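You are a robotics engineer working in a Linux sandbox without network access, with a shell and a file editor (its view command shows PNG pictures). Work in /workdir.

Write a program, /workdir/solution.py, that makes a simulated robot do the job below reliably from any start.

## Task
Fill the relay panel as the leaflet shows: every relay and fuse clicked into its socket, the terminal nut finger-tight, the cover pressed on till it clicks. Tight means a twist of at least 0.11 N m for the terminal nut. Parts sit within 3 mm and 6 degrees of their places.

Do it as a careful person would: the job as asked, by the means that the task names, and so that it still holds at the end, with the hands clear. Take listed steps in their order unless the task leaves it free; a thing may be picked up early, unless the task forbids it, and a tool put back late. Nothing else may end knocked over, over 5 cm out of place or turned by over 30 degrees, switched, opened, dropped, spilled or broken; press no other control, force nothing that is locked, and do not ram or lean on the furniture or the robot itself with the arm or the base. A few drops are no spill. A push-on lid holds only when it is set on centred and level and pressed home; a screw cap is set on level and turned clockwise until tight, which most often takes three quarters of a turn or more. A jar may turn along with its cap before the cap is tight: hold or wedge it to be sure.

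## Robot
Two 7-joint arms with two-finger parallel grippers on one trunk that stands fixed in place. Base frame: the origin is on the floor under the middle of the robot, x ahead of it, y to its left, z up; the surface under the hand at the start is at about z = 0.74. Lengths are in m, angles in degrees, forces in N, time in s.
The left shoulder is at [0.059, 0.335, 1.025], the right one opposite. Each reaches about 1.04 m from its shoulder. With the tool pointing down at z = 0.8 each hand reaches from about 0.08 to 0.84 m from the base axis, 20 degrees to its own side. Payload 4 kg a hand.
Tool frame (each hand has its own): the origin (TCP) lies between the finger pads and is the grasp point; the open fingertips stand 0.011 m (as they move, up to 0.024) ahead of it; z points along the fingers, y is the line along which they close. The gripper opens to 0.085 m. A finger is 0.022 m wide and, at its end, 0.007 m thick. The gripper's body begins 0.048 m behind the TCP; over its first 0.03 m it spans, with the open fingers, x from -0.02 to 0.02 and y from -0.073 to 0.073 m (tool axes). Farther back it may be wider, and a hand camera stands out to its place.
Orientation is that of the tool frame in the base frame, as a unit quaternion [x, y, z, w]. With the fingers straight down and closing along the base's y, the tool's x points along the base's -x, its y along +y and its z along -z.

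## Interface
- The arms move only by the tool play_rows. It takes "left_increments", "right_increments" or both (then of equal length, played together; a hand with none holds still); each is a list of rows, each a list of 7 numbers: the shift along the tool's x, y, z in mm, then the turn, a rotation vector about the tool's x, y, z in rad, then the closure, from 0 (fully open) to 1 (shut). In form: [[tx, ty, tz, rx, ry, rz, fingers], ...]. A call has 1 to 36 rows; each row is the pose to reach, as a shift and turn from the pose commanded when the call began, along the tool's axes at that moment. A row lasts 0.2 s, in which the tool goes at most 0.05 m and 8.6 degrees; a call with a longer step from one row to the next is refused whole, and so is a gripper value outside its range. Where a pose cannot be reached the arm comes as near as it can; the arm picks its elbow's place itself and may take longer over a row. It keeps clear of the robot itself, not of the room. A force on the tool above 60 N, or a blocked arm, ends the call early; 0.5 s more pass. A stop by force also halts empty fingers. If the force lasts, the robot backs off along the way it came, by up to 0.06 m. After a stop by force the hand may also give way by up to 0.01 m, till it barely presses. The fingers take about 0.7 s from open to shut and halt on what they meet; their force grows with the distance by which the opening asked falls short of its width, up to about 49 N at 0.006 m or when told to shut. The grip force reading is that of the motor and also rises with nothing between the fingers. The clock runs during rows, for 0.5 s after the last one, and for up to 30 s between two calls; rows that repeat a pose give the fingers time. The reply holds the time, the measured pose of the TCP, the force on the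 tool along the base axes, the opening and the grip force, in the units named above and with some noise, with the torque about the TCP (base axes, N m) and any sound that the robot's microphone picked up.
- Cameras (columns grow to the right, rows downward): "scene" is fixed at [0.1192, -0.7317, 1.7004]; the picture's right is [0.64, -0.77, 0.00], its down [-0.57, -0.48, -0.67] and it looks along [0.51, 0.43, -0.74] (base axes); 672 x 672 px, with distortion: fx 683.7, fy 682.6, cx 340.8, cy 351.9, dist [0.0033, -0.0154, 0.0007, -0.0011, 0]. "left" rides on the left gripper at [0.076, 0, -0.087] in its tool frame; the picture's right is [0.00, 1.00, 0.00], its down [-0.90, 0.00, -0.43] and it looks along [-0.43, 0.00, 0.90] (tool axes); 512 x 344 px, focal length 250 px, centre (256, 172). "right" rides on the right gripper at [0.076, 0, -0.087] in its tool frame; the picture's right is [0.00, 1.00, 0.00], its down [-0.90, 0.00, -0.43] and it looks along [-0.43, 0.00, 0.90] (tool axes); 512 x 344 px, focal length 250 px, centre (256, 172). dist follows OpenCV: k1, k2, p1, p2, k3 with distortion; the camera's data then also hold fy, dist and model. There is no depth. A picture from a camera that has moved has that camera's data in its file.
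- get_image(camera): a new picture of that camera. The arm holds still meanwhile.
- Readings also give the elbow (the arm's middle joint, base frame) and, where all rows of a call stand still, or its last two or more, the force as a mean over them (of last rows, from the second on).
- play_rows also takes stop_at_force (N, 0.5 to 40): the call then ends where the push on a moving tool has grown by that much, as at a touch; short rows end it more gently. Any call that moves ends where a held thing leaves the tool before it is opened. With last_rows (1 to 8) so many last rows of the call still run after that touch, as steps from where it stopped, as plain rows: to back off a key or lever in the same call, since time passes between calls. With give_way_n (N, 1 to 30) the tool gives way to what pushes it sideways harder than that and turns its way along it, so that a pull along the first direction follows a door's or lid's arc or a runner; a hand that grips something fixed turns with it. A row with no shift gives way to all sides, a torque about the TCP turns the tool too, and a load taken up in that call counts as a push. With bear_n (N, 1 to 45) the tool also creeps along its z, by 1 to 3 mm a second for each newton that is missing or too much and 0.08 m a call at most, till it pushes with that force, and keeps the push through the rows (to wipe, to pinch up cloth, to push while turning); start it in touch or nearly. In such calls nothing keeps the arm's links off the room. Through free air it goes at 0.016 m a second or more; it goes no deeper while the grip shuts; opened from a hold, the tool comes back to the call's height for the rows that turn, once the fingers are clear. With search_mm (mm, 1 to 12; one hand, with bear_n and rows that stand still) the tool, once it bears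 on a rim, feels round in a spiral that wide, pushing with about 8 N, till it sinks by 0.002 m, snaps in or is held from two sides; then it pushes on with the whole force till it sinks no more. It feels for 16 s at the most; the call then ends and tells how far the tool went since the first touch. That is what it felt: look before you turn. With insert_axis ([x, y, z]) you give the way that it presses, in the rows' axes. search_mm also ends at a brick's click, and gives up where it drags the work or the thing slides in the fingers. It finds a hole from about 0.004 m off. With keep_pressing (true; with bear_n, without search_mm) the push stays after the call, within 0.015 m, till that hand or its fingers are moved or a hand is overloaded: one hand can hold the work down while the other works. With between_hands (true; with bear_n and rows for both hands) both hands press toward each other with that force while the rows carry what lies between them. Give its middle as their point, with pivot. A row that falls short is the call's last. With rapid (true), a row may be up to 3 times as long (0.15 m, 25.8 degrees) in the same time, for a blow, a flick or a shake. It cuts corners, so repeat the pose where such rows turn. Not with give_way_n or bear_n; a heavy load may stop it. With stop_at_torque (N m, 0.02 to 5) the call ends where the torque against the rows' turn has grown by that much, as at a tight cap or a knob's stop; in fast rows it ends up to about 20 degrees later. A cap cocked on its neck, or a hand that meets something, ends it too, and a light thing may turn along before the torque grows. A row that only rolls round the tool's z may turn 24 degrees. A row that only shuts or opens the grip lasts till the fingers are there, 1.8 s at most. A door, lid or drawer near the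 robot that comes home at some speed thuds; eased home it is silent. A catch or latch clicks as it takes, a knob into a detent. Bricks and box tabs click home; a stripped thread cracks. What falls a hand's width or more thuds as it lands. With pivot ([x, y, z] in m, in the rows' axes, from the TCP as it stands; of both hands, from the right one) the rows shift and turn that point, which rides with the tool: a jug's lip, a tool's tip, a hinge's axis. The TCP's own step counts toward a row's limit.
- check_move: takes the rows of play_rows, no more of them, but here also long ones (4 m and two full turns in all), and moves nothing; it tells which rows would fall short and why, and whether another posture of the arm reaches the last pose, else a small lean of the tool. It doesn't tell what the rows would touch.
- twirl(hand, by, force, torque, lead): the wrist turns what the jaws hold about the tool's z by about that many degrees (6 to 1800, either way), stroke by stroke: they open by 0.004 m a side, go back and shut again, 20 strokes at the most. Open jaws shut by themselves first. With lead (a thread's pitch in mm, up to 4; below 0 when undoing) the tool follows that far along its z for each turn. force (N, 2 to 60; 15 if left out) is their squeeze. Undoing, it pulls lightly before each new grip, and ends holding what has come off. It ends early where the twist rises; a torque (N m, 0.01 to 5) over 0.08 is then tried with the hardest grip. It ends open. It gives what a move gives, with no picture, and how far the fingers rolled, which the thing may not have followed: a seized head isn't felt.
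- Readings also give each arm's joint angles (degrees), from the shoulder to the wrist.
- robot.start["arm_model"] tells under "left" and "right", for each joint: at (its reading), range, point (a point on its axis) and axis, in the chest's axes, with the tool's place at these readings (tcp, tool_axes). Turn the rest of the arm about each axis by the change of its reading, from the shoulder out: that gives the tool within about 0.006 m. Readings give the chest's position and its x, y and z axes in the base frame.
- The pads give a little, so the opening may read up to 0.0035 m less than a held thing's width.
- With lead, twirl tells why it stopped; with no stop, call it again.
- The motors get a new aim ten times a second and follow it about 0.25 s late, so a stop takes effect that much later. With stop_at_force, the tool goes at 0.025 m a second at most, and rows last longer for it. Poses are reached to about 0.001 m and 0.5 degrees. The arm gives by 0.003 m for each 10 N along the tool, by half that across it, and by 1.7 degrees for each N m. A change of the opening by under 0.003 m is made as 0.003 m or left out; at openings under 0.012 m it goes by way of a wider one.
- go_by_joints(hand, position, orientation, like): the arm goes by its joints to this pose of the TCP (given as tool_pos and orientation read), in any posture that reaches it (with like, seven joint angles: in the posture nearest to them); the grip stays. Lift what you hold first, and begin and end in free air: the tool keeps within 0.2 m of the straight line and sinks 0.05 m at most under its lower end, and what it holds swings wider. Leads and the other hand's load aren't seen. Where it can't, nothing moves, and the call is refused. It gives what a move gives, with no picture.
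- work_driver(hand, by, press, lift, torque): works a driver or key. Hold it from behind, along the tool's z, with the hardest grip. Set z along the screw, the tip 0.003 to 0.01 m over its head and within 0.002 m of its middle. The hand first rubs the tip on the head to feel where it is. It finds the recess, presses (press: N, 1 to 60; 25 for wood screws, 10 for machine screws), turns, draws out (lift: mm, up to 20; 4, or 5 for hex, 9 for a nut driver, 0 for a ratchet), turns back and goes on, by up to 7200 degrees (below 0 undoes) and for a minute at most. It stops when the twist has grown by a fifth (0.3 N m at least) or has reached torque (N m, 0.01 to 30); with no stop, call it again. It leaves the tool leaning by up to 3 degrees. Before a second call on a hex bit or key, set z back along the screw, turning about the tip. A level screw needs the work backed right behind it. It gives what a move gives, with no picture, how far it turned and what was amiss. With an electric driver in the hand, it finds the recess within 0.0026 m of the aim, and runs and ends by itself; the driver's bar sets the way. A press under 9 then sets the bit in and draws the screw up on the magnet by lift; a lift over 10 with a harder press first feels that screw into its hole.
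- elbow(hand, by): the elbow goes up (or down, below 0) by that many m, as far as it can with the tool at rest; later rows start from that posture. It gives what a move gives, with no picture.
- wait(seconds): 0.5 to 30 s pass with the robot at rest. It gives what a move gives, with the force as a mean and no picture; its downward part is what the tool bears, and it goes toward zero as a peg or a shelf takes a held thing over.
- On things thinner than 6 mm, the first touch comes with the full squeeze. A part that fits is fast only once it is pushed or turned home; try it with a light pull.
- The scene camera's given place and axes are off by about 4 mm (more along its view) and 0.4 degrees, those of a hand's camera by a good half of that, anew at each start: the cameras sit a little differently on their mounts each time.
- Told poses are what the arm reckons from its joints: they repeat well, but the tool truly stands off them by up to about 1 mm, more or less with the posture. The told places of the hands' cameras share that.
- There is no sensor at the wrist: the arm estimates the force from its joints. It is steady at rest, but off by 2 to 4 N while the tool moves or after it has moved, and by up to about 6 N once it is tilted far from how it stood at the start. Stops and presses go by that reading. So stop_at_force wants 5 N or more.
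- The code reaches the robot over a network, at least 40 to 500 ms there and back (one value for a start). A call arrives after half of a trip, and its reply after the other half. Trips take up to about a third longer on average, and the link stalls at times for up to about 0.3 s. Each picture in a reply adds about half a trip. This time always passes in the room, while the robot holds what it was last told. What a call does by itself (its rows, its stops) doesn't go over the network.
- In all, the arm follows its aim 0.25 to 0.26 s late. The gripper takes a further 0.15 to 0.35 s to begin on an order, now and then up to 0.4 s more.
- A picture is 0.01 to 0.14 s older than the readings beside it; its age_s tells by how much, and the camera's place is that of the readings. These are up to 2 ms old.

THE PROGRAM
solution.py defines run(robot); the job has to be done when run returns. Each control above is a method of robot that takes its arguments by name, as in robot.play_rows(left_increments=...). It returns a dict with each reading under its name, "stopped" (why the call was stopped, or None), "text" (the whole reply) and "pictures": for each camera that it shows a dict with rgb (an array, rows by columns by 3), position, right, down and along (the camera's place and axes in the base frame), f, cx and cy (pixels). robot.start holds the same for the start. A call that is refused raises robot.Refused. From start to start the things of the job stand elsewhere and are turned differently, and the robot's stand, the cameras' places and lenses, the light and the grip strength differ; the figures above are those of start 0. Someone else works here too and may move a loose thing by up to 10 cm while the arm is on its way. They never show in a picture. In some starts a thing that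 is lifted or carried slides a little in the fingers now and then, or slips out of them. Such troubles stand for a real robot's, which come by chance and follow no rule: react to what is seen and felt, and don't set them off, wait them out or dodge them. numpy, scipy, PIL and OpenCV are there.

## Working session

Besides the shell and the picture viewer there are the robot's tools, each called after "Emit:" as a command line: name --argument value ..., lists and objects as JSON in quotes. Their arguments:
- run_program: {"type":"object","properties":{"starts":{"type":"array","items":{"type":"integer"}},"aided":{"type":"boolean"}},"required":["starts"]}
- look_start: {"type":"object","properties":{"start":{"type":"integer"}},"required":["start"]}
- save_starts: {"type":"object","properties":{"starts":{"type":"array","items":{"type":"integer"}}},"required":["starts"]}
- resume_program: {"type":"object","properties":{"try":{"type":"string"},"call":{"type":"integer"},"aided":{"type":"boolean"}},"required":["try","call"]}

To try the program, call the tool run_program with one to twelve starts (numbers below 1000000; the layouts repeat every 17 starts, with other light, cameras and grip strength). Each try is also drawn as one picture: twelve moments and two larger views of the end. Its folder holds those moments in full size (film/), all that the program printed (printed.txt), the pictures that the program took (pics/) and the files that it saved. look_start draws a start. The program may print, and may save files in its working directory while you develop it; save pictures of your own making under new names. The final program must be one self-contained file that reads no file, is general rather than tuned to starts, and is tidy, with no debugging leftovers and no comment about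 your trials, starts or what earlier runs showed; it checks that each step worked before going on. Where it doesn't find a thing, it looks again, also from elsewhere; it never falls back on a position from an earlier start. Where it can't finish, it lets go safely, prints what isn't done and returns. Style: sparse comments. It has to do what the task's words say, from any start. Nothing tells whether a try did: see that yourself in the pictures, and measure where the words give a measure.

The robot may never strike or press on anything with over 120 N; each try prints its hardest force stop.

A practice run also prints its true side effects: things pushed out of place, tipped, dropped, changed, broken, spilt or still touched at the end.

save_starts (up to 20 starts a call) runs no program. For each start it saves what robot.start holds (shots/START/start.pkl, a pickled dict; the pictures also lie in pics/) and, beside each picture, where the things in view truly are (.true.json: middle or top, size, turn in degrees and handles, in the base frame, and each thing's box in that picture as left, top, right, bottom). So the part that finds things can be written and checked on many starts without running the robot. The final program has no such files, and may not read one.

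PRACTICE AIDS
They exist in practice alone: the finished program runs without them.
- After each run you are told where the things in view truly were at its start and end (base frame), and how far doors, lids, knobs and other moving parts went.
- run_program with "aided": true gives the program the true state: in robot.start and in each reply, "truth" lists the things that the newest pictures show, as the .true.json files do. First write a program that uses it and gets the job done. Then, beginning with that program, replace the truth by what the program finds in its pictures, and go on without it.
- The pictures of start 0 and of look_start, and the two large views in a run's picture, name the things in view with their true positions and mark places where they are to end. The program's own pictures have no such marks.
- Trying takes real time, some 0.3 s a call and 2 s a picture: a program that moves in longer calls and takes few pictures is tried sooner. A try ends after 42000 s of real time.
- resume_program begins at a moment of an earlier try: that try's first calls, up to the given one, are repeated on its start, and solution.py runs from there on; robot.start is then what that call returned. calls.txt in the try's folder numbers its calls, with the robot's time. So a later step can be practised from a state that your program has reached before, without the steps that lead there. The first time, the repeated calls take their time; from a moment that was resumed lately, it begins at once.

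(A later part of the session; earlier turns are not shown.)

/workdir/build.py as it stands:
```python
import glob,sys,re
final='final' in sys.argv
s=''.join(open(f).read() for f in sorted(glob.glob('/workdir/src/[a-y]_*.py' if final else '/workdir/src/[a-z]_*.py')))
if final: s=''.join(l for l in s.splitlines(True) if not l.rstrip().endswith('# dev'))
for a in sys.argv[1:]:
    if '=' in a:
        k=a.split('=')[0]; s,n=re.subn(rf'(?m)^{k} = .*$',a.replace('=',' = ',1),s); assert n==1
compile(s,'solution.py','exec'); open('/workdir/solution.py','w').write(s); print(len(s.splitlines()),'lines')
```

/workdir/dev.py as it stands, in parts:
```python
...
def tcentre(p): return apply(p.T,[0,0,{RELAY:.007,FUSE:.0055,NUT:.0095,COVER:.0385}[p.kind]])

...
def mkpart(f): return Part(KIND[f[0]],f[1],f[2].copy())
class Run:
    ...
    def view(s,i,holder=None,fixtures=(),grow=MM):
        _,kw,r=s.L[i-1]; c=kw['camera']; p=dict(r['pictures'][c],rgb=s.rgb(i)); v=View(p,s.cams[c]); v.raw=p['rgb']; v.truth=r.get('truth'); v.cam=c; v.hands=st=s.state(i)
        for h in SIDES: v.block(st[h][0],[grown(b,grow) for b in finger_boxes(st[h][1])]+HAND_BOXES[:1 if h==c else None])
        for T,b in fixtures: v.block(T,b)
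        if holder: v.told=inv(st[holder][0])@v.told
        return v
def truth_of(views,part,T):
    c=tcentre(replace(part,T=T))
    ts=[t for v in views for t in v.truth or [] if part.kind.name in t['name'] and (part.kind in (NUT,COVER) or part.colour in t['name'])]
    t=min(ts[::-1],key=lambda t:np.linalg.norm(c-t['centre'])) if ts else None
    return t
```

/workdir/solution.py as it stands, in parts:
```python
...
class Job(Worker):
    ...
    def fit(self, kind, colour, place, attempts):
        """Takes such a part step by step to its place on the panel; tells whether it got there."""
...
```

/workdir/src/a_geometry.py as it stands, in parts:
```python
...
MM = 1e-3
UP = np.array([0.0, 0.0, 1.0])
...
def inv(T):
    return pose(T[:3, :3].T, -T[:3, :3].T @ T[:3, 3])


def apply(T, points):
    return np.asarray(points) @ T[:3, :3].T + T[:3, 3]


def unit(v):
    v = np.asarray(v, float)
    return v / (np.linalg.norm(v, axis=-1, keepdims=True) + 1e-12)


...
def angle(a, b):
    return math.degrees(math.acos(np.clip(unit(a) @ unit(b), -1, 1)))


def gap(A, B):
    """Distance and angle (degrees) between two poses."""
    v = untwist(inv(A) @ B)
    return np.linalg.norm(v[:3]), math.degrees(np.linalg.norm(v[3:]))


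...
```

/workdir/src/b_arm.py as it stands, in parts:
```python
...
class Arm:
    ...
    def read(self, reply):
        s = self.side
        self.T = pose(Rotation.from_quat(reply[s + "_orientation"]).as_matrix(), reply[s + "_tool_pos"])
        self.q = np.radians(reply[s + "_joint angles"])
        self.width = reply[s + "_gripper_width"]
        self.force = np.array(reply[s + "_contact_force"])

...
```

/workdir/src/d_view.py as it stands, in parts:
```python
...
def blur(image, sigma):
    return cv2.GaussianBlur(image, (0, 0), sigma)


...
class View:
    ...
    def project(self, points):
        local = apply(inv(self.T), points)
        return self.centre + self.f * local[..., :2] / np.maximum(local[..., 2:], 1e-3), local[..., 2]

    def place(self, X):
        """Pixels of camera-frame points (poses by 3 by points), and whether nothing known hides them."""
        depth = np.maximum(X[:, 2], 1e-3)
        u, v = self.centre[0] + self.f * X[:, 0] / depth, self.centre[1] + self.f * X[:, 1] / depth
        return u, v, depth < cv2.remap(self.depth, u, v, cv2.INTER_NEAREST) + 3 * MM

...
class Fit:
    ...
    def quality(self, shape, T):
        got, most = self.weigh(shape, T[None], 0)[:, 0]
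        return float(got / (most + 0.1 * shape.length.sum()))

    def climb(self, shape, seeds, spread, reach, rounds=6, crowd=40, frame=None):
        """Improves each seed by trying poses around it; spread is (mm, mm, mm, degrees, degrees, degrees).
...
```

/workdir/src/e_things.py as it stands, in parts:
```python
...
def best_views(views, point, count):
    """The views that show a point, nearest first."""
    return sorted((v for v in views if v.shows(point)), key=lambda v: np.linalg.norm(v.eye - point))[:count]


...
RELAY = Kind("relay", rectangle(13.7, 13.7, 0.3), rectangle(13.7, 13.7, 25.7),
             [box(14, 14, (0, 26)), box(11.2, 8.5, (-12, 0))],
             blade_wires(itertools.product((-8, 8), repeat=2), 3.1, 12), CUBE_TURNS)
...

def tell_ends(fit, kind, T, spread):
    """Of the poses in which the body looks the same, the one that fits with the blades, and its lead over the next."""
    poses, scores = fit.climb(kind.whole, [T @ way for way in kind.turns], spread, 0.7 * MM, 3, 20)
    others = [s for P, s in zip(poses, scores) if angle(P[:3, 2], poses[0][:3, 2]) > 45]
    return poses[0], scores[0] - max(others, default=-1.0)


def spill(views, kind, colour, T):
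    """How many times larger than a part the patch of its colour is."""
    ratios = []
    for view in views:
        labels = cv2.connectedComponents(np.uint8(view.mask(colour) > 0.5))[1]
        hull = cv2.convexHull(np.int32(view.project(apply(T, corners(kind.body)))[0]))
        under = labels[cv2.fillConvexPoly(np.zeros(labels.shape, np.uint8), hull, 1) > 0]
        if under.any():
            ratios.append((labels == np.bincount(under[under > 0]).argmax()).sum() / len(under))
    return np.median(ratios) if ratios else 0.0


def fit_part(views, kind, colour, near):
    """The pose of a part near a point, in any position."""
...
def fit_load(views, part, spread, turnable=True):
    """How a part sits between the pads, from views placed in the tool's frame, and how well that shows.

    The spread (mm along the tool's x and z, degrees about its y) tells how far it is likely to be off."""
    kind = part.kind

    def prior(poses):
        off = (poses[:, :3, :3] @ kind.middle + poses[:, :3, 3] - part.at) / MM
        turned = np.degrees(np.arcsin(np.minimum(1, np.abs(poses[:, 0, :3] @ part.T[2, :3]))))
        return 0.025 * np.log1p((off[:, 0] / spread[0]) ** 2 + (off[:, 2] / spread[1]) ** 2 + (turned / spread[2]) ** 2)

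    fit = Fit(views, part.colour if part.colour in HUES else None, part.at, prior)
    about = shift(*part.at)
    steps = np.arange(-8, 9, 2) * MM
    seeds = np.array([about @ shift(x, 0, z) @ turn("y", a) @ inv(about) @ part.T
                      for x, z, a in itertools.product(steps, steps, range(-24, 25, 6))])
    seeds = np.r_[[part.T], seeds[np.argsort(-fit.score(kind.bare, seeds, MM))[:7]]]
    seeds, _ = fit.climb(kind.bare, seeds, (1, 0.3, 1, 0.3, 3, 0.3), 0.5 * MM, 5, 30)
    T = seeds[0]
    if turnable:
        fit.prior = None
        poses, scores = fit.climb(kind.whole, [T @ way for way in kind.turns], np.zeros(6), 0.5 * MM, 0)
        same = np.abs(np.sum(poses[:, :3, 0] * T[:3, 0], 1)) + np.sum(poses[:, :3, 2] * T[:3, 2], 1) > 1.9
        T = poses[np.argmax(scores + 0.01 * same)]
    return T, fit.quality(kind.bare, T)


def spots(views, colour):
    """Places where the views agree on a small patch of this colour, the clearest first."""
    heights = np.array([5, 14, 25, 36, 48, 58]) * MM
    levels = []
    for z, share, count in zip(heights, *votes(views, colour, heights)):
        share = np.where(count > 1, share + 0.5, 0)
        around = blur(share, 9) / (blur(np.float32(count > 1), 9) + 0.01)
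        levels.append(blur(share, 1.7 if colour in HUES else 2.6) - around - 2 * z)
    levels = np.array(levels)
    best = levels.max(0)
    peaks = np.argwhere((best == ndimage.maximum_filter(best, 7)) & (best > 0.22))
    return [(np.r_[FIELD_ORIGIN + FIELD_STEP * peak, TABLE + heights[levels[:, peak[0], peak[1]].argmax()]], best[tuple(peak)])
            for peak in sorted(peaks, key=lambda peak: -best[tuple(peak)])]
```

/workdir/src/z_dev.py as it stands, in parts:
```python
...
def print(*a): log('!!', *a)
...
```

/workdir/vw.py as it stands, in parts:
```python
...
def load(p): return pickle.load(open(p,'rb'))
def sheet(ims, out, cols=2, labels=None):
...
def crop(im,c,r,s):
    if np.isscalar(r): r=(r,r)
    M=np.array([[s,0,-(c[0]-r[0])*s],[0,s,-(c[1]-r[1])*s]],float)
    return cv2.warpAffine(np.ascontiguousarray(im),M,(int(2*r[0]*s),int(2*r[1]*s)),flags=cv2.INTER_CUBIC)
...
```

```bash
cd /workdir; cat > t.py <<'EOF'
from dev import *
ims=[];lab=[]
for name in ('008_start0','008_start1','008_start2'):
    R=Run(name)
    for c in [c for c in R.cases if c['tag']=='load']:
        p=mkpart(c['after'])
        if len(c['views'])==1: continue
        for i in c['views']:
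            v=R.view(i,c['side']); u,d=v.project(p.at); r=.03*v.f/d
            ims.append(crop(v.raw,u,r,200/(2*r)*1.0001)[:200,:200]); lab.append(f'{name[-1]} {i} {v.cam[0]}{c["side"][0]}')
print(len(ims)); sheet(ims[:35],'v/a.png',5,lab)
EOF
OMP_NUM_THREADS=1 python t.py
```

```text
44
```

View /workdir/v/a.png

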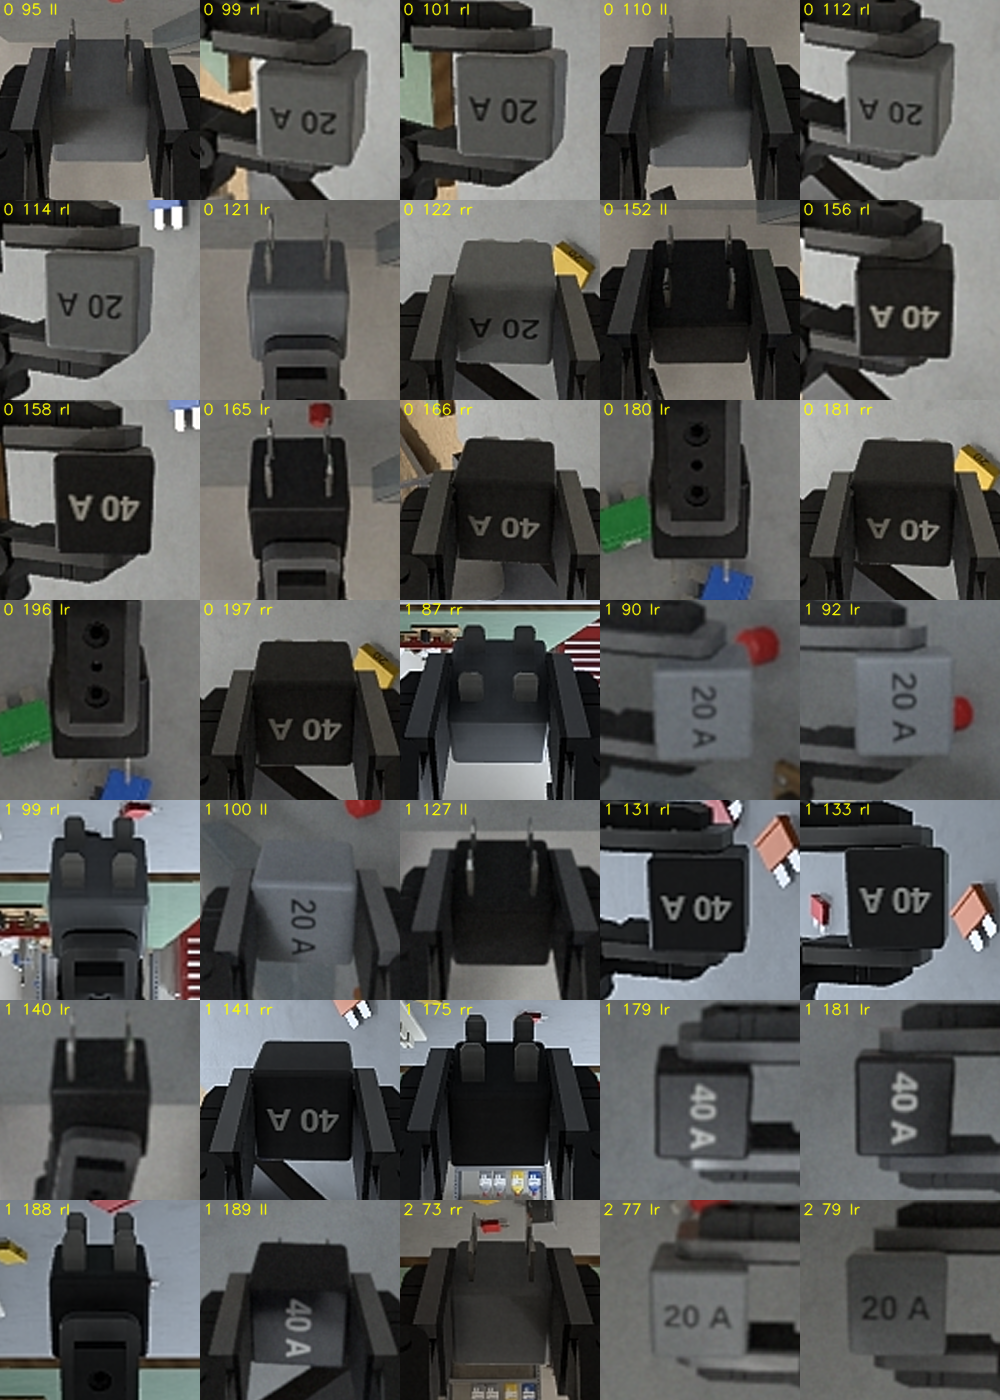

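```bash
cd /workdir; cat t1.py; python - <<'EOF'
import json
t=json.load(open('/workdir/shots/3/pics/000_scene.true.json')) if False else None
import glob
f=glob.glob('/workdir/shots/3/**/*scene*.true.json',recursive=True)[0]
d=json.load(open(f)); print(str(d)[:1500])
EOF
```

```text
from dev import *
FX=load('data/fix.pkl')
for s in map(int,sys.argv[1:]):
    S=load(f'data/survey{s}.pkl'); V=mkviews(S); b=Bench(); t0=time.time()
    b.find_fixtures(V,[V[-1].camera,V[0].camera]); t1=time.time(); b.discover(V); r=FX[s]
    d=lambda A,B:'None' if A is None else '%.1f/%.1f'%(gap(A,B)[0]*1e3,min(gap(A,B)[1],180-gap(A,B)[1]))
    line=f'{s:2d} {t1-t0:.0f}+{time.time()-t1:.0f}s '+' '.join(d(A,r[k]) for A,k in ((b.panel,'panel'),(b.tray,'tray'),(b.leaflet,'leaflet'),(b.cover and b.cover.T,'cover')))
    TP=tparts(S)
    for p in b.loose:
        e=min(np.linalg.norm(tcentre(p)-t['centre']) for t in TP if tname(t)==(p.colour,p.kind))
        if e>.004: line+=f' [{p.name} e{e*1e3:.0f} q{p.quality:.2f} l{p.lead:.2f}]'
    print(line,'missing',[(k.name,c) for k,c in b.missing().elements()],flush=True)
    pickle.dump(dict(panel=b.panel,tray=b.tray,leaflet=b.leaflet,cover=b.cover.T,parts=[(p.kind.name,p.colour,p.T,p.quality,p.lead) for p in b.loose]),open(f'data/bench{s}.pkl','wb'))
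{'time_s': 0.0, 'things': [{'name': 'grey panel relay', 'centre': [0.623, 0.182, 0.762], 'size': [0.028, 0.028, 0.038], 'yaw': 178.0, 'tilt': 90, 'foot_top_z': [0.748, 0.776], 'box': [197, 387, 223, 418]}, {'name': 'black panel relay', 'centre': [0.623, 0.008, 0.758], 'size': [0.028, 0.028, 0.038], 'yaw': -102.0, 'tilt': 90, 'foot_top_z': [0.74, 0.776], 'box': [294, 343, 319, 371]}, {'name': 'purple panel relay', 'centre': [0.747, -0.127, 0.754], 'size': [0.028, 0.028, 0.038], 'yaw': -79.0, 'tilt': 90, 'foot_top_z': [0.74, 0.768], 'box': [322, 275, 345, 300]}, {'name': 'black panel relay', 'centre': [0.571, 0.006, 0.758], 'size': [0.028, 0.028, 0.038], 'yaw': 84.0, 'tilt': 90, 'foot_top_z': [0.74, 0.777], 'box': [311, 361, 337, 391]}, {'name': 'grey panel relay', 'centre': [0.442, -0.05, 0.754], 'size': [0.028, 0.028, 0.038], 'yaw': -119.0, 'tilt': 90, 'foot_top_z': [0.74, 0.768], 'box': [390, 405, 417, 430]}, {'name': 'green thirty amp fuse', 'centre': [0.513, 0.038, 0.749], 'size': [0.029, 0.009, 0.033], 'yaw': -136.0, 'tilt': 98, 'foot_top_z': [0.74, 0.758], 'box': [317, 403, 339, 427]}, {'name': 'blue sixty amp fuse', 'centre': [0.772, 0.34, 0.744], 'size': [0.029, 0.009, 0.033], 'yaw': -44.0, 'tilt': 87, 'foot_top_z': [0.739, 0.749], 'box': [68, 386, 91, 404]}, {'name': 'yellow twenty amp fuse', 'centre': [0.7, 0.055, 0.749], 'size': [0.029, 0.009, 0.033], 'yaw': -113.0, 'tilt': 65, 'foot_top_z': [0.735, 0.763], 'box': [250, 340, 268, 354]}, {'name': 'red fifty amp fuse'
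```

```bash
cd /workdir; python - <<'EOF'
s=open('src/e_things.py').read()
old=s[s.index('def tell_ends'):s.index('def spill')]
new='''def lettering(views, T):
    """How clearly a line of print runs along the top of a relay at this pose, as it does along the blades."""
    x, y = np.mgrid[-11:12, -11:12]
    points, band = apply(T, np.dstack([x, y, np.full(x.shape, 26)]).reshape(-1, 3) * MM), np.abs(y) < 4
    got, weights = 0.0, 0.3
    for view in views:
        facing = float(unit(view.eye - points.mean(0)) @ T[:3, 2])
        u, v, free = (a.reshape(x.shape) for a in view.place(np.float32(apply(inv(view.T), points).T[None])))
        if facing > 0.3 and free.mean() > 0.7:
            patch = cv2.remap(view.value, u, v, cv2.INTER_LINEAR)
            marks = np.abs(patch - blur(patch, 1.5)) / (patch.mean() + 0.2)
            got += facing * (marks[band & (np.abs(x) < 10)].mean() - marks[~band & (np.abs(x) < 10) & (np.abs(y) < 10)].mean())
            weights += facing
    return float(np.clip(got / weights, 0, 0.04))


def tell_ends(fit, kind, T, spread, trust=0.0):
    """Of the poses in which the body looks the same, the one that fits with blades and print, and its lead."""
    poses, scores = fit.climb(kind.whole, [T @ way for way in kind.turns], spread, 0.7 * MM, 3, 20)
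    scores += trust * (np.abs(poses[:, :3, 0] @ T[:3, 0]) + poses[:, :3, 2] @ T[:3, 2] > 1.8)
    if kind is RELAY:
        scores += [2.5 * lettering(fit.views, P) for P in poses]
    best = poses[scores.argmax()]
    return best, scores.max() - max((s for P, s in zip(poses, scores) if angle(P[:3, 2], best[:3, 2]) > 45), default=-1.0)


'''
s=s.replace(old,new)
old=s[s.index('    T = seeds[0]\n    if turnable:'):s.index('def spots')]
new='''    T, fit.prior = seeds[0], None
    if turnable:
        turned = tell_ends(fit, kind, T, (0.5, 0.2, 0.5, 0, 0, 0), 0.04)[0]
        T = turned if gap(turned, T)[1] > 45 else T
    return T, fit.quality(kind.bare, T)


'''
s=s.replace(old,new)
open('src/e_things.py','w').write(s)
EOF
cat > t.py <<'EOF'
from dev import *
for name in ('008_start0','008_start1','008_start2'):
    R=Run(name)
    for c in [c for c in R.cases if c['tag']=='load']:
        p=mkpart(c['before']); V=[R.view(i,c['side']) for i in c['views']]; H=V[-1].hands[c['side']][0]
        if len(V)==1: first=p; continue
        if len(V)==3: p=first
        t0=time.time(); T,q=fit_load(V,p,(1,1,2.5) if len(V)!=2 else (1,2,1.5),True); t=truth_of(V,p,H@T)
        f=lambda T:'%s %5.1f'%((tcentre(replace(p,T=H@T))-t['centre']).round(4)*1e3,angle((H@T)[:3,2],UP)-t['tilt'])
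        print(name[-1],c['views'],p.name,f(T),'q%.2f'%q,'turn%.0f'%gap(p.T,T)[1],'%.1fs'%(time.time()-t0),np.sort([lettering(V,T@w) for w in RELAY.turns])[::-1][:3],'%.3f'%lettering(V,T))
EOF
OMP_NUM_THREADS=1 python t.py
```

```text
0 [95, 99, 101] grey relay [ 1.  -2.6 -0. ]   0.9 q0.26 turn2 0.1s [0.04  0.006 0.   ] 0.040
0 [110, 112, 114] grey relay [0.8 3.9 2.9]  20.2 q0.17 turn1 0.1s [0.04 0.   0.  ] 0.040
0 [121, 122] grey relay [0.4 0.1 0.7]   1.8 q0.38 turn0 0.1s [0.04  0.009 0.   ] 0.040
0 [152, 156, 158] black relay [ 0.5 -0.5 -2.4]  -3.1 q0.31 turn2 0.1s [0.04  0.004 0.   ] 0.040
0 [165, 166] black relay [-0.   1.2  1.3]   4.1 q0.33 turn1 0.1s [0.04  0.038 0.006] 0.040
0 [180, 181] black relay [-0.1  1.2  0. ]   3.8 q0.38 turn1 0.1s [0.04 0.   0.  ] 0.040
0 [196, 197] black relay [-0.2  0.7 -1.4]   0.9 q0.45 turn90 0.1s [0.04 0.   0.  ] 0.040
1 [87, 90, 92] grey relay [0.3 0.4 0.3]   3.4 q0.35 turn4 0.1s [0.04 0.04 0.  ] 0.040
1 [99, 100] grey relay [-0.2  0.1  0.9]   3.7 q0.10 turn0 0.1s [0.04  0.004 0.001] 0.040
1 [127, 131, 133] black relay [ 0.4 -0.5 -0.4]   1.9 q0.41 turn3 0.1s [0.04 0.04 0.  ] 0.040
1 [140, 141] black relay [ 0.  -0.1 -0.3]   2.8 q0.32 turn1 0.1s [0.04 0.   0.  ] 0.040
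1 [175, 179, 181] black relay [-0.4  1.8 -1.5]  -4.4 q0.38 turn5 0.1s [0.04 0.   0.  ] 0.040
1 [188, 189] black relay [-0.1  0.3 -0.8]  -4.0 q0.28 turn1 0.1s [0.04 0.   0.  ] 0.040
2 [73, 77, 79] grey relay [0.2 1.1 0.2]   0.5 q0.28 turn0 0.1s [0.04  0.001 0.   ] 0.040
2 [90, 91] grey relay [-0.4 -0.3  0.6]   2.5 q0.20 turn0 0.1s [0.04 0.   0.  ] 0.040
2 [103, 104] grey relay [ 0.3  0.2 -1. ]  -1.8 q0.30 turn0 0.1s [0.04 0.   0.  ] 0.040
2 [141, 145, 147] black relay [ 0.4 -0.2 -0.2]  -1.1 q0.38 turn1 0.1s [0.04 0.   0.  ] 0.040
2 [154, 155] black relay [ 0.5 -0.6 -0.1]  -0.3 q0.43 turn0 0.1s [0.04  0.004 0.001] 0.040
```

```bash
cd /workdir; python - <<'EOF'
s=open('src/e_things.py').read()
old=s[s.index('def lettering'):s.index('def tell_ends')]
new='''def lettering(views, T):
    """How clearly a line of print runs along the top of a relay at this pose, as it does along the blades."""
    x, y = np.mgrid[-11:12, -11:12]
    points, band = apply(T, np.dstack([x, y, np.full(x.shape, 26)]).reshape(-1, 3) * MM), np.abs(y) < 4
    got, weights = 0.0, 0.3
    for view in views:
        facing = float(unit(view.eye - points.mean(0)) @ T[:3, 2])
        u, v, free = (a.reshape(x.shape) for a in view.place(np.float32(apply(inv(view.T), points).T[None])))
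        if facing > 0.3 and free.mean() > 0.7:
            patch = cv2.remap(view.value, u, v, cv2.INTER_LINEAR)
            marks = np.abs(np.gradient(patch, axis=0)) / (patch.mean() + 0.2)
            line = min(marks[band & (np.abs(x - middle) < 5)].mean() for middle in (-5, 5))
            got += facing * (line - marks[~band & (np.abs(x) < 10)].mean())
            weights += facing
    return float(np.clip(got / weights, 0, 0.4))


'''
s=s.replace(old,new)
open('src/e_things.py','w').write(s)
EOF
OMP_NUM_THREADS=1 python t.py | cut -d' ' -f1- | awk '{print $1,$2,$(NF-5),$(NF-4),$(NF-3),$(NF-2),$(NF-1),$NF}'
cat > t2.py <<'EOF'
from dev import *
for name in ('008_start0','008_start1','008_start2'):
    R=Run(name)
    for c in [c for c in R.cases if c['tag']=='update']:
        V=[R.view(i,None,c['fixtures']) for i in c['views']]
        for f in c['after']:
            p=mkpart(f)
            if p.kind is not RELAY or np.linalg.norm(p.at-c['around'])>.09: continue
            S=best_views(V,p.at,6)
            if len(S)<2: continue
            n=fit_part(S,RELAY,p.colour,p.at); t=truth_of(V,n,n.T)
            print(name[-1],p.name,'e%.1f'%(np.linalg.norm(tcentre(n)-t['centre'])*1e3),'q%.2f l%.2f'%(n.quality,n.lead),'turn%.0f'%gap(p.T,n.T)[1],np.sort([lettering(S,n.T@w) for w in RELAY.turns])[::-1][:2],'%.3f'%lettering(S,n.T))
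EOF
OMP_NUM_THREADS=1 python t2.py
```

```text
0 [95, 0.1s [0.065 0.004 0. ] 0.065
0 [110, 0.1s [0.057 0. 0. ] 0.057
0 [121, 0.1s [0.048 0.011 0. ] 0.048
0 [152, 0.1s [0.196 0.001 0. ] 0.196
0 [165, 0.1s [0.147 0.035 0. ] 0.147
0 [180, 0.1s [0.143 0. 0. ] 0.143
0 [196, 0.1s [0.141 0.001 0. ] 0.141
1 [87, 0.1s [0.047 0.015 0. ] 0.047
1 [99, 0.1s [0.051 0.014 0. ] 0.051
1 [127, 0.1s [0.225 0.036 0. ] 0.225
1 [140, 0.1s [0.234 0.012 0. ] 0.234
1 [175, 0.1s [0.097 0. 0. ] 0.097
1 [188, 0.1s [0.07 0.004 0. ] 0.070
2 [73, 0.1s [0.041 0.001 0. ] 0.041
2 [90, 0.1s [0.045 0. 0. ] 0.045
2 [103, 0.1s [0.043 0. 0. ] 0.043
2 [141, 0.1s [0.204 0. 0. ] 0.204
2 [154, 0.1s [0.183 0. 0. ] 0.183
0 grey relay e0.8 q0.34 l0.09 turn0 [0. 0.] 0.000
0 grey relay e1.3 q0.33 l0.06 turn0 [0. 0.] 0.000
0 black relay e0.5 q0.52 l0.06 turn0 [0. 0.] 0.000
0 black relay e0.9 q0.31 l0.30 turn0 [0.094 0.   ] 0.094
1 grey relay e12.4 q0.12 l0.05 turn180 [0.027 0.   ] 0.027
1 black relay e1.0 q0.62 l0.09 turn1 [0.001 0.   ] 0.000
1 black relay e12.1 q0.61 l0.09 turn180 [0.044 0.   ] 0.044
2 grey relay e0.7 q0.22 l0.15 turn0 [0. 0.] 0.000
2 black relay e1.0 q0.40 l0.26 turn1 [0.084 0.   ] 0.084
2 black relay e1.0 q0.61 l0.06 turn0 [0. 0.] 0.000
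```

```bash
cd /workdir; python - <<'EOF'
s=open('src/e_things.py').read()
old=s[s.index('def lettering'):s.index('def tell_ends')]
new='''def lettering(views, T):
    """How clearly a line of print runs along the top of a relay at this pose, as it does along the blades."""
    x, y = np.mgrid[-10:11, -10:11]
    points = apply(T, np.dstack([x, y, np.full(x.shape, 26)]).reshape(-1, 3) * MM)
    got, weights = 0.0, 0.3
    for view in views:
        facing = float(unit(view.eye - points.mean(0)) @ T[:3, 2])
        u, v, free = (a.reshape(x.shape) for a in view.place(np.float32(apply(inv(view.T), points).T[None])))
        if facing > 0.3 and free.mean() > 0.7:
            patch = cv2.remap(view.value, u, v, cv2.INTER_LINEAR)
            marks = np.abs(np.gradient(patch, axis=0)) / (patch.mean() + 0.2)
            line = min(marks[(np.abs(y) < 4) & (side * x > 0)].mean() for side in (-1, 1))
            got += facing * (line - 2 * max(marks[side * y > 5].mean() for side in (-1, 1)))
            weights += facing
    return float(np.clip(got / weights, 0, 0.05))


'''
s=s.replace(old,new)
open('src/e_things.py','w').write(s)
EOF
OMP_NUM_THREADS=1 python t.py | awk '{print $1,$2,$(NF-6),$(NF-4),$(NF-3),$(NF-2),$(NF-1),$NF}'; OMP_NUM_THREADS=1 python t2.py
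```

```text
0 [95, turn2 [0.05 0. 0. ] 0.050
0 [110, turn1 [0.05 0. 0. ] 0.050
0 [121, turn0 [0.027 0. 0. ] 0.027
0 [152, turn2 [0.05 0. 0. ] 0.050
0 [165, turn1 [0.05 0. 0. ] 0.050
0 [180, turn1 [0.05 0. 0. ] 0.050
0 [196, turn90 [0.05 0. 0. ] 0.050
1 [87, turn4 [0.043 0. 0. ] 0.043
1 [99, turn0 [0.029 0. 0. ] 0.029
1 [127, turn3 [0.05 0.012 0. ] 0.050
1 [140, turn1 [0.05 0. 0. ] 0.050
1 [175, turn5 [0.05 0. 0. ] 0.050
1 [188, turn1 [0.05 0. 0. ] 0.050
2 [73, turn0 [0.039 0. 0. ] 0.039
2 [90, turn0 [0.02 0. 0. ] 0.020
2 [103, turn0 [0.029 0. 0. ] 0.029
2 [141, turn1 [0.05 0. 0. ] 0.050
2 [154, turn0 [0.05 0. 0. ] 0.050
0 grey relay e0.8 q0.34 l0.09 turn0 [0. 0.] 0.000
0 grey relay e1.3 q0.33 l0.06 turn0 [0. 0.] 0.000
0 black relay e0.5 q0.52 l0.06 turn0 [0. 0.] 0.000
0 black relay e0.9 q0.31 l0.18 turn0 [0.05 0.  ] 0.050
1 grey relay e1.8 q0.21 l0.01 turn0 [0. 0.] 0.000
1 black relay e1.0 q0.62 l0.11 turn1 [0. 0.] 0.000
1 black relay e1.6 q0.61 l0.02 turn180 [0. 0.] 0.000
2 grey relay e0.7 q0.22 l0.15 turn0 [0. 0.] 0.000
2 black relay e1.0 q0.40 l0.19 turn1 [0.05 0.  ] 0.050
2 black relay e1.0 q0.61 l0.07 turn0 [0. 0.] 0.000
```

```bash
cd /workdir; python build.py
```

```text
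1824 lines
```

Emit:
run_program --starts '[0,1,2,3,4,5]' --aided true

```text
start 0: the program ran to its end; ended at 1874 s after 989 calls; force stops 0; side effects: none; picture: runs/009_start0/film.png
truly, at the start (base frame, m): grey panel relay middle [0.786, 0.255, 0.754], turned -151.0 degrees; black panel relay middle [0.662, -0.042, 0.757], turned -90.0 degrees; purple panel relay middle [0.441, -0.132, 0.754], turned -14.0 degrees; black panel relay middle [0.735, -0.028, 0.754], turned 83.0 degrees; grey panel relay middle [0.496, -0.269, 0.754], turned 67.0 degrees; green thirty amp fuse middle [0.599, 0.232, 0.75], turned 144.0 degrees; blue sixty amp fuse middle [0.412, 0.003, 0.744], turned -109.0 degrees; yellow twenty amp fuse middle [0.337, 0.069, 0.744], turned 70.0 degrees; red fifty amp fuse middle [0.744, 0.116, 0.744], turned -66.0 degrees; orange forty amp fuse middle [0.6, 0.291, 0.744], turned -126.0 degrees; red fifty amp fuse middle [0.511, 0.034, 0.748], turned 38.0 degrees; yellow twenty amp fuse middle [0.742, 0.043, 0.744], turned -41.0 degrees; orange forty amp fuse middle [0.507, 0.256, 0.744], turned -105.0 degrees; green thirty amp fuse middle [0.46, -0.04, 0.744], turned -160.0 degrees; blue sixty amp fuse middle [0.442, 0.134, 0.744], turned 96.0 degrees; terminal nut middle [0.439, -0.379, 0.749], turned 174.0 degrees
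truly, at the end (base frame, m): grey panel relay middle [0.666, -0.104, 0.79], turned 90.0 degrees; black panel relay middle [0.666, -0.242, 0.79], turned 90.0 degrees; purple panel relay middle [0.666, -0.196, 0.79], turned 90.0 degrees; black panel relay middle [0.666, -0.15, 0.79], turned 90.0 degrees; grey panel relay middle [0.666, -0.288, 0.79], turned 90.0 degrees; green thirty amp fuse middle [0.573, -0.104, 0.788], turned -90.0 degrees; blue sixty amp fuse middle [0.612, -0.288, 0.788], turned 90.0 degrees; yellow twenty amp fuse middle [0.612, -0.15, 0.788], turned 90.0 degrees; red fifty amp fuse middle [0.612, -0.104, 0.788], turned 90.0 degrees; orange forty amp fuse middle [0.612, -0.196, 0.788], turned 90.0 degrees; red fifty amp fuse middle [0.573, -0.242, 0.788], turned 90.0 degrees; yellow twenty amp fuse middle [0.573, -0.196, 0.788], turned 90.0 degrees; orange forty amp fuse middle [0.573, -0.288, 0.788], turned 90.0 degrees; green thirty amp fuse middle [0.612, -0.242, 0.788], turned 90.0 degrees; blue sixty amp fuse middle [0.573, -0.15, 0.788], turned 90.0 degrees; terminal nut middle [0.592, -0.322, 0.797], turned 57.0 degrees
seated 16 clock 1874 real 1524 cpu 47

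start 1: the program ran to its end; ended at 2398 s after 1066 calls; force stops 0; side effects: none; picture: runs/009_start1/film.png
truly, at the start (base frame, m): grey panel relay middle [0.759, 0.406, 0.754], turned -154.0 degrees; black panel relay middle [0.676, 0.57, 0.754], turned -76.0 degrees; purple panel relay middle [0.747, 0.531, 0.754], turned 173.0 degrees; black panel relay middle [0.431, 0.477, 0.754], turned 156.0 degrees; grey panel relay middle [0.721, 0.063, 0.756], turned -97.0 degrees; green thirty amp fuse middle [0.423, 0.066, 0.744], turned 111.0 degrees; blue sixty amp fuse middle [0.578, 0.216, 0.749], turned -48.0 degrees; yellow twenty amp fuse middle [0.503, 0.301, 0.744], turned -66.0 degrees; red fifty amp fuse middle [0.415, 0.197, 0.744], turned -134.0 degrees; orange forty amp fuse middle [0.662, 0.504, 0.744], turned 116.0 degrees; red fifty amp fuse middle [0.383, 0.379, 0.744], turned 72.0 degrees; yellow twenty amp fuse middle [0.73, 0.204, 0.744], turned 104.0 degrees; orange forty amp fuse middle [0.397, 0.137, 0.744], turned 131.0 degrees; green thirty amp fuse middle [0.573, 0.268, 0.765], turned -31.0 degrees; blue sixty amp fuse middle [0.729, 0.15, 0.744], turned 39.0 degrees; terminal nut middle [0.462, -0.128, 0.749], turned -159.0 degrees
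truly, at the end (base frame, m): grey panel relay middle [0.666, -0.038, 0.79], turned 90.0 degrees; black panel relay middle [0.666, 0.008, 0.79], turned 90.0 degrees; purple panel relay middle [0.666, 0.054, 0.79], turned 90.0 degrees; black panel relay middle [0.666, 0.1, 0.79], turned 90.0 degrees; grey panel relay middle [0.666, 0.146, 0.79], turned -90.0 degrees; green thirty amp fuse middle [0.573, 0.146, 0.788], turned -90.0 degrees; blue sixty amp fuse middle [0.612, -0.038, 0.788], turned 90.0 degrees; yellow twenty amp fuse middle [0.612, 0.1, 0.788], turned 90.0 degrees; red fifty amp fuse middle [0.612, 0.146, 0.788], turned 90.0 degrees; orange forty amp fuse middle [0.573, -0.038, 0.788], turned -90.0 degrees; red fifty amp fuse middle [0.573, 0.008, 0.788], turned 90.0 degrees; yellow twenty amp fuse middle [0.573, 0.054, 0.788], turned -90.0 degrees; orange forty amp fuse middle [0.612, 0.054, 0.788], turned 90.0 degrees; green thirty amp fuse middle [0.612, 0.008, 0.788], turned -90.0 degrees; blue sixty amp fuse middle [0.729, 0.15, 0.744], turned 39.0 degrees; terminal nut middle [0.592, -0.072, 0.796], turned -108.0 degrees
seated 15 clock 2398 real 1853 cpu 69

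start 2: the program ran to its end; ended at 1701 s after 801 calls; force stops 0; side effects: none; picture: runs/009_start2/film.png
truly, at the start (base frame, m): grey panel relay middle [0.375, 0.297, 0.754], turned -74.0 degrees; black panel relay middle [0.507, 0.121, 0.757], turned 178.0 degrees; purple panel relay middle [0.807, 0.237, 0.754], turned -14.0 degrees; black panel relay middle [0.389, 0.037, 0.754], turned 143.0 degrees; grey panel relay middle [0.476, 0.027, 0.754], turned -117.0 degrees; green thirty amp fuse middle [0.705, 0.242, 0.751], turned 38.0 degrees; blue sixty amp fuse middle [0.766, 0.175, 0.744], turned 119.0 degrees; yellow twenty amp fuse middle [0.438, 0.279, 0.744], turned -41.0 degrees; red fifty amp fuse middle [0.403, -0.123, 0.744], turned 36.0 degrees; orange forty amp fuse middle [0.472, -0.11, 0.744], turned 53.0 degrees; red fifty amp fuse middle [0.421, 0.373, 0.744], turned 97.0 degrees; yellow twenty amp fuse middle [0.605, 0.354, 0.744], turned 4.0 degrees; orange forty amp fuse middle [0.759, 0.084, 0.744], turned -120.0 degrees; green thirty amp fuse middle [0.37, 0.142, 0.744], turned 56.0 degrees; blue sixty amp fuse middle [0.763, -0.06, 0.744], turned 53.0 degrees; terminal nut middle [0.451, -0.423, 0.749], turned 17.0 degrees
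truly, at the end (base frame, m): grey panel relay middle [0.375, 0.297, 0.754], turned -74.0 degrees; black panel relay middle [0.666, -0.141, 0.79], turned 90.0 degrees; purple panel relay middle [0.666, -0.096, 0.79], turned 90.0 degrees; black panel relay middle [0.666, -0.05, 0.79], turned 90.0 degrees; grey panel relay middle [0.666, -0.004, 0.79], turned 90.0 degrees; green thirty amp fuse middle [0.573, -0.004, 0.788], turned -90.0 degrees; blue sixty amp fuse middle [0.612, -0.188, 0.788], turned 90.0 degrees; yellow twenty amp fuse middle [0.573, -0.095, 0.788], turned 90.0 degrees; red fifty amp fuse middle [0.612, -0.004, 0.788], turned 90.0 degrees; orange forty amp fuse middle [0.612, -0.096, 0.788], turned 90.0 degrees; red fifty amp fuse middle [0.573, -0.141, 0.788], turned 90.0 degrees; yellow twenty amp fuse middle [0.612, -0.049, 0.788], turned 90.0 degrees; orange forty amp fuse middle [0.573, -0.188, 0.788], turned 90.0 degrees; green thirty amp fuse middle [0.612, -0.141, 0.788], turned 90.0 degrees; blue sixty amp fuse middle [0.573, -0.05, 0.788], turned -90.0 degrees; terminal nut middle [0.592, -0.222, 0.796], turned 83.0 degrees
seated 16 clock 1701 real 1472 cpu 73

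start 3: the program ran to its end; ended at 2535 s after 1131 calls; force stops 0; side effects: none; picture: runs/009_start3/film.png
truly, at the start (base frame, m): grey panel relay middle [0.623, 0.182, 0.762], turned 178.0 degrees; black panel relay middle [0.623, 0.008, 0.758], turned -102.0 degrees; purple panel relay middle [0.747, -0.127, 0.754], turned -79.0 degrees; black panel relay middle [0.571, 0.006, 0.758], turned 84.0 degrees; grey panel relay middle [0.442, -0.05, 0.754], turned -119.0 degrees; green thirty amp fuse middle [0.513, 0.038, 0.749], turned -136.0 degrees; blue sixty amp fuse middle [0.772, 0.34, 0.744], turned -44.0 degrees; yellow twenty amp fuse middle [0.7, 0.055, 0.749], turned -113.0 degrees; red fifty amp fuse middle [0.55, 0.217, 0.763], turned 1.0 degrees; orange forty amp fuse middle [0.511, -0.091, 0.744], turned -79.0 degrees; red fifty amp fuse middle [0.38, 0.025, 0.744], turned 127.0 degrees; yellow twenty amp fuse middle [0.6, 0.382, 0.744], turned 87.0 degrees; orange forty amp fuse middle [0.414, 0.184, 0.744], turned -178.0 degrees; green thirty amp fuse middle [0.46, 0.089, 0.744], turned 71.0 degrees; blue sixty amp fuse middle [0.494, 0.188, 0.744], turned -132.0 degrees; terminal nut middle [0.468, -0.243, 0.749], turned 80.0 degrees
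truly, at the end (base frame, m): grey panel relay middle [0.666, -0.238, 0.79], turned 90.0 degrees; black panel relay middle [0.666, -0.101, 0.791], turned -90.0 degrees; purple panel relay middle [0.666, -0.147, 0.791], turned 90.0 degrees; black panel relay middle [0.666, -0.192, 0.79], turned 90.0 degrees; grey panel relay middle [0.666, -0.054, 0.79], turned 90.0 degrees; green thirty amp fuse middle [0.573, -0.054, 0.788], turned 90.0 degrees; blue sixty amp fuse middle [0.573, -0.1, 0.788], turned 90.0 degrees; yellow twenty amp fuse middle [0.573, -0.147, 0.788], turned 90.0 degrees; red fifty amp fuse middle [0.573, -0.192, 0.788], turned 90.0 degrees; orange forty amp fuse middle [0.573, -0.238, 0.788], turned 90.0 degrees; red fifty amp fuse middle [0.612, -0.054, 0.788], turned 90.0 degrees; yellow twenty amp fuse middle [0.612, -0.1, 0.788], turned 90.0 degrees; orange forty amp fuse middle [0.612, -0.146, 0.788], turned 90.0 degrees; green thirty amp fuse middle [0.612, -0.192, 0.788], turned 90.0 degrees; relay panel cover middle [0.656, -0.569, 0.778], turned 164.0 degrees
seated 16 clock 2535 real 2006 cpu 62

start 4: the program ran to its end; ended at 2451 s after 1077 calls; force stops 0; side effects: none; picture: runs/009_start4/film.png
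truly, at the start (base frame, m): grey panel relay middle [0.737, -0.126, 0.754], turned -22.0 degrees; black panel relay middle [0.661, 0.242, 0.754], turned -162.0 degrees; purple panel relay middle [0.722, 0.152, 0.759], turned -26.0 degrees; black panel relay middle [0.678, 0.298, 0.754], turned -169.0 degrees; grey panel relay middle [0.444, 0.098, 0.754], turned 136.0 degrees; green thirty amp fuse middle [0.839, 0.119, 0.744], turned -74.0 degrees; blue sixty amp fuse middle [0.732, 0.009, 0.744], turned 117.0 degrees; yellow twenty amp fuse middle [0.731, -0.065, 0.744], turned 119.0 degrees; red fifty amp fuse middle [0.506, -0.152, 0.744], turned 99.0 degrees; orange forty amp fuse middle [0.343, -0.08, 0.744], turned -98.0 degrees; red fifty amp fuse middle [0.727, -0.218, 0.744], turned 177.0 degrees; yellow twenty amp fuse middle [0.397, 0.262, 0.744], turned 46.0 degrees; orange forty amp fuse middle [0.499, -0.058, 0.744], turned 41.0 degrees; green thirty amp fuse middle [0.473, 0.018, 0.744], turned 134.0 degrees; blue sixty amp fuse middle [0.875, 0.057, 0.744], turned -40.0 degrees; terminal nut middle [0.462, -0.164, 0.749], turned 46.0 degrees
truly, at the end (base frame, m): grey panel relay middle [0.666, -0.287, 0.79], turned 90.0 degrees; black panel relay middle [0.666, -0.149, 0.79], turned 90.0 degrees; purple panel relay middle [0.666, -0.196, 0.79], turned -90.0 degrees; black panel relay middle [0.666, -0.242, 0.79], turned 90.0 degrees; grey panel relay middle [0.666, -0.104, 0.79], turned 90.0 degrees; green thirty amp fuse middle [0.573, -0.103, 0.788], turned 90.0 degrees; blue sixty amp fuse middle [0.612, -0.287, 0.788], turned 90.0 degrees; yellow twenty amp fuse middle [0.573, -0.195, 0.788], turned 90.0 degrees; red fifty amp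 fuse middle [0.612, -0.104, 0.788], turned 90.0 degrees; orange forty amp fuse middle [0.612, -0.195, 0.788], turned 90.0 degrees; red fifty amp fuse middle [0.726, -0.27, 0.744], turned 170.0 degrees; yellow twenty amp fuse middle [0.612, -0.15, 0.788], turned 90.0 degrees; orange forty amp fuse middle [0.573, -0.287, 0.788], turned 90.0 degrees; green thirty amp fuse middle [0.612, -0.242, 0.788], turned 90.0 degrees; blue sixty amp fuse middle [0.875, 0.057, 0.744], turned -40.0 degrees; terminal nut middle [0.592, -0.322, 0.796], turned 46.0 degrees
seated 14 clock 2451 real 1908 cpu 79

start 5: the program ran to its end; ended at 1724 s after 776 calls; force stops 0; side effects: none; picture: runs/009_start5/film.png
truly, at the start (base frame, m): grey panel relay middle [0.501, 0.177, 0.754], turned -164.0 degrees; black panel relay middle [0.506, 0.304, 0.754], turned 77.0 degrees; purple panel relay middle [0.371, 0.042, 0.754], turned 77.0 degrees; black panel relay middle [0.745, 0.132, 0.754], turned -88.0 degrees; grey panel relay middle [0.388, 0.327, 0.754], turned 145.0 degrees; green thirty amp fuse middle [0.451, 0.393, 0.744], turned 126.0 degrees; blue sixty amp fuse middle [0.417, 0.158, 0.744], turned 5.0 degrees; yellow twenty amp fuse middle [0.765, 0.19, 0.744], turned -84.0 degrees; red fifty amp fuse middle [0.35, 0.179, 0.744], turned -178.0 degrees; orange forty amp fuse middle [0.469, 0.069, 0.744], turned -173.0 degrees; red fifty amp fuse middle [0.588, 0.459, 0.744], turned 111.0 degrees; yellow twenty amp fuse middle [0.485, 0.469, 0.744], turned 69.0 degrees; orange forty amp fuse middle [0.752, 0.375, 0.744], turned 98.0 degrees; green thirty amp fuse middle [0.47, 0.13, 0.744], turned 91.0 degrees; blue sixty amp fuse middle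 [0.598, 0.17, 0.747], turned -5.0 degrees; terminal nut middle [0.456, -0.092, 0.749], turned -131.0 degrees
truly, at the end (base frame, m): grey panel relay middle [0.666, 0.097, 0.791], turned -90.0 degrees; black panel relay middle [0.666, -0.042, 0.79], turned 90.0 degrees; purple panel relay middle [0.666, 0.004, 0.79], turned 90.0 degrees; black panel relay middle [0.666, 0.05, 0.79], turned -90.0 degrees; grey panel relay middle [0.666, -0.087, 0.79], turned 90.0 degrees; green thirty amp fuse middle [0.612, -0.041, 0.788], turned 90.0 degrees; blue sixty amp fuse middle [0.612, -0.088, 0.788], turned 90.0 degrees; yellow twenty amp fuse middle [0.612, 0.05, 0.788], turned 90.0 degrees; red fifty amp fuse middle [0.612, 0.097, 0.788], turned -90.0 degrees; orange forty amp fuse middle [0.612, 0.005, 0.788], turned 90.0 degrees; red fifty amp fuse middle [0.573, -0.041, 0.788], turned 90.0 degrees; yellow twenty amp fuse middle [0.573, 0.005, 0.788], turned 90.0 degrees; orange forty amp fuse middle [0.573, -0.087, 0.788], turned 90.0 degrees; green thirty amp fuse middle [0.573, 0.097, 0.788], turned 90.0 degrees; blue sixty amp fuse middle [0.573, 0.051, 0.788], turned -90.0 degrees; terminal nut middle [0.404, 0.011, 0.749], turned 170.0 degrees
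~~~~~~~~^^^^^
  File "solution.py", line 1379, in park
    self.travel(arm, arm.forward(q)[0])
    ~~~~~~~~~~~^^^^^^^^^^^^^^^^^^^^^^^^
  File "solution.py", line 1362, in travel
    rig.move(arm, start)
    ~~~~~~~~^^^^^^^^^^^^
  File "solution.py", line 308, in move
    raise Trouble(f"the {arm.side} hand did not get there ({stopped})")
<run_path>.Trouble: the right hand did not get there (None)

seated 15 clock 1724 real 1407 cpu 40
```

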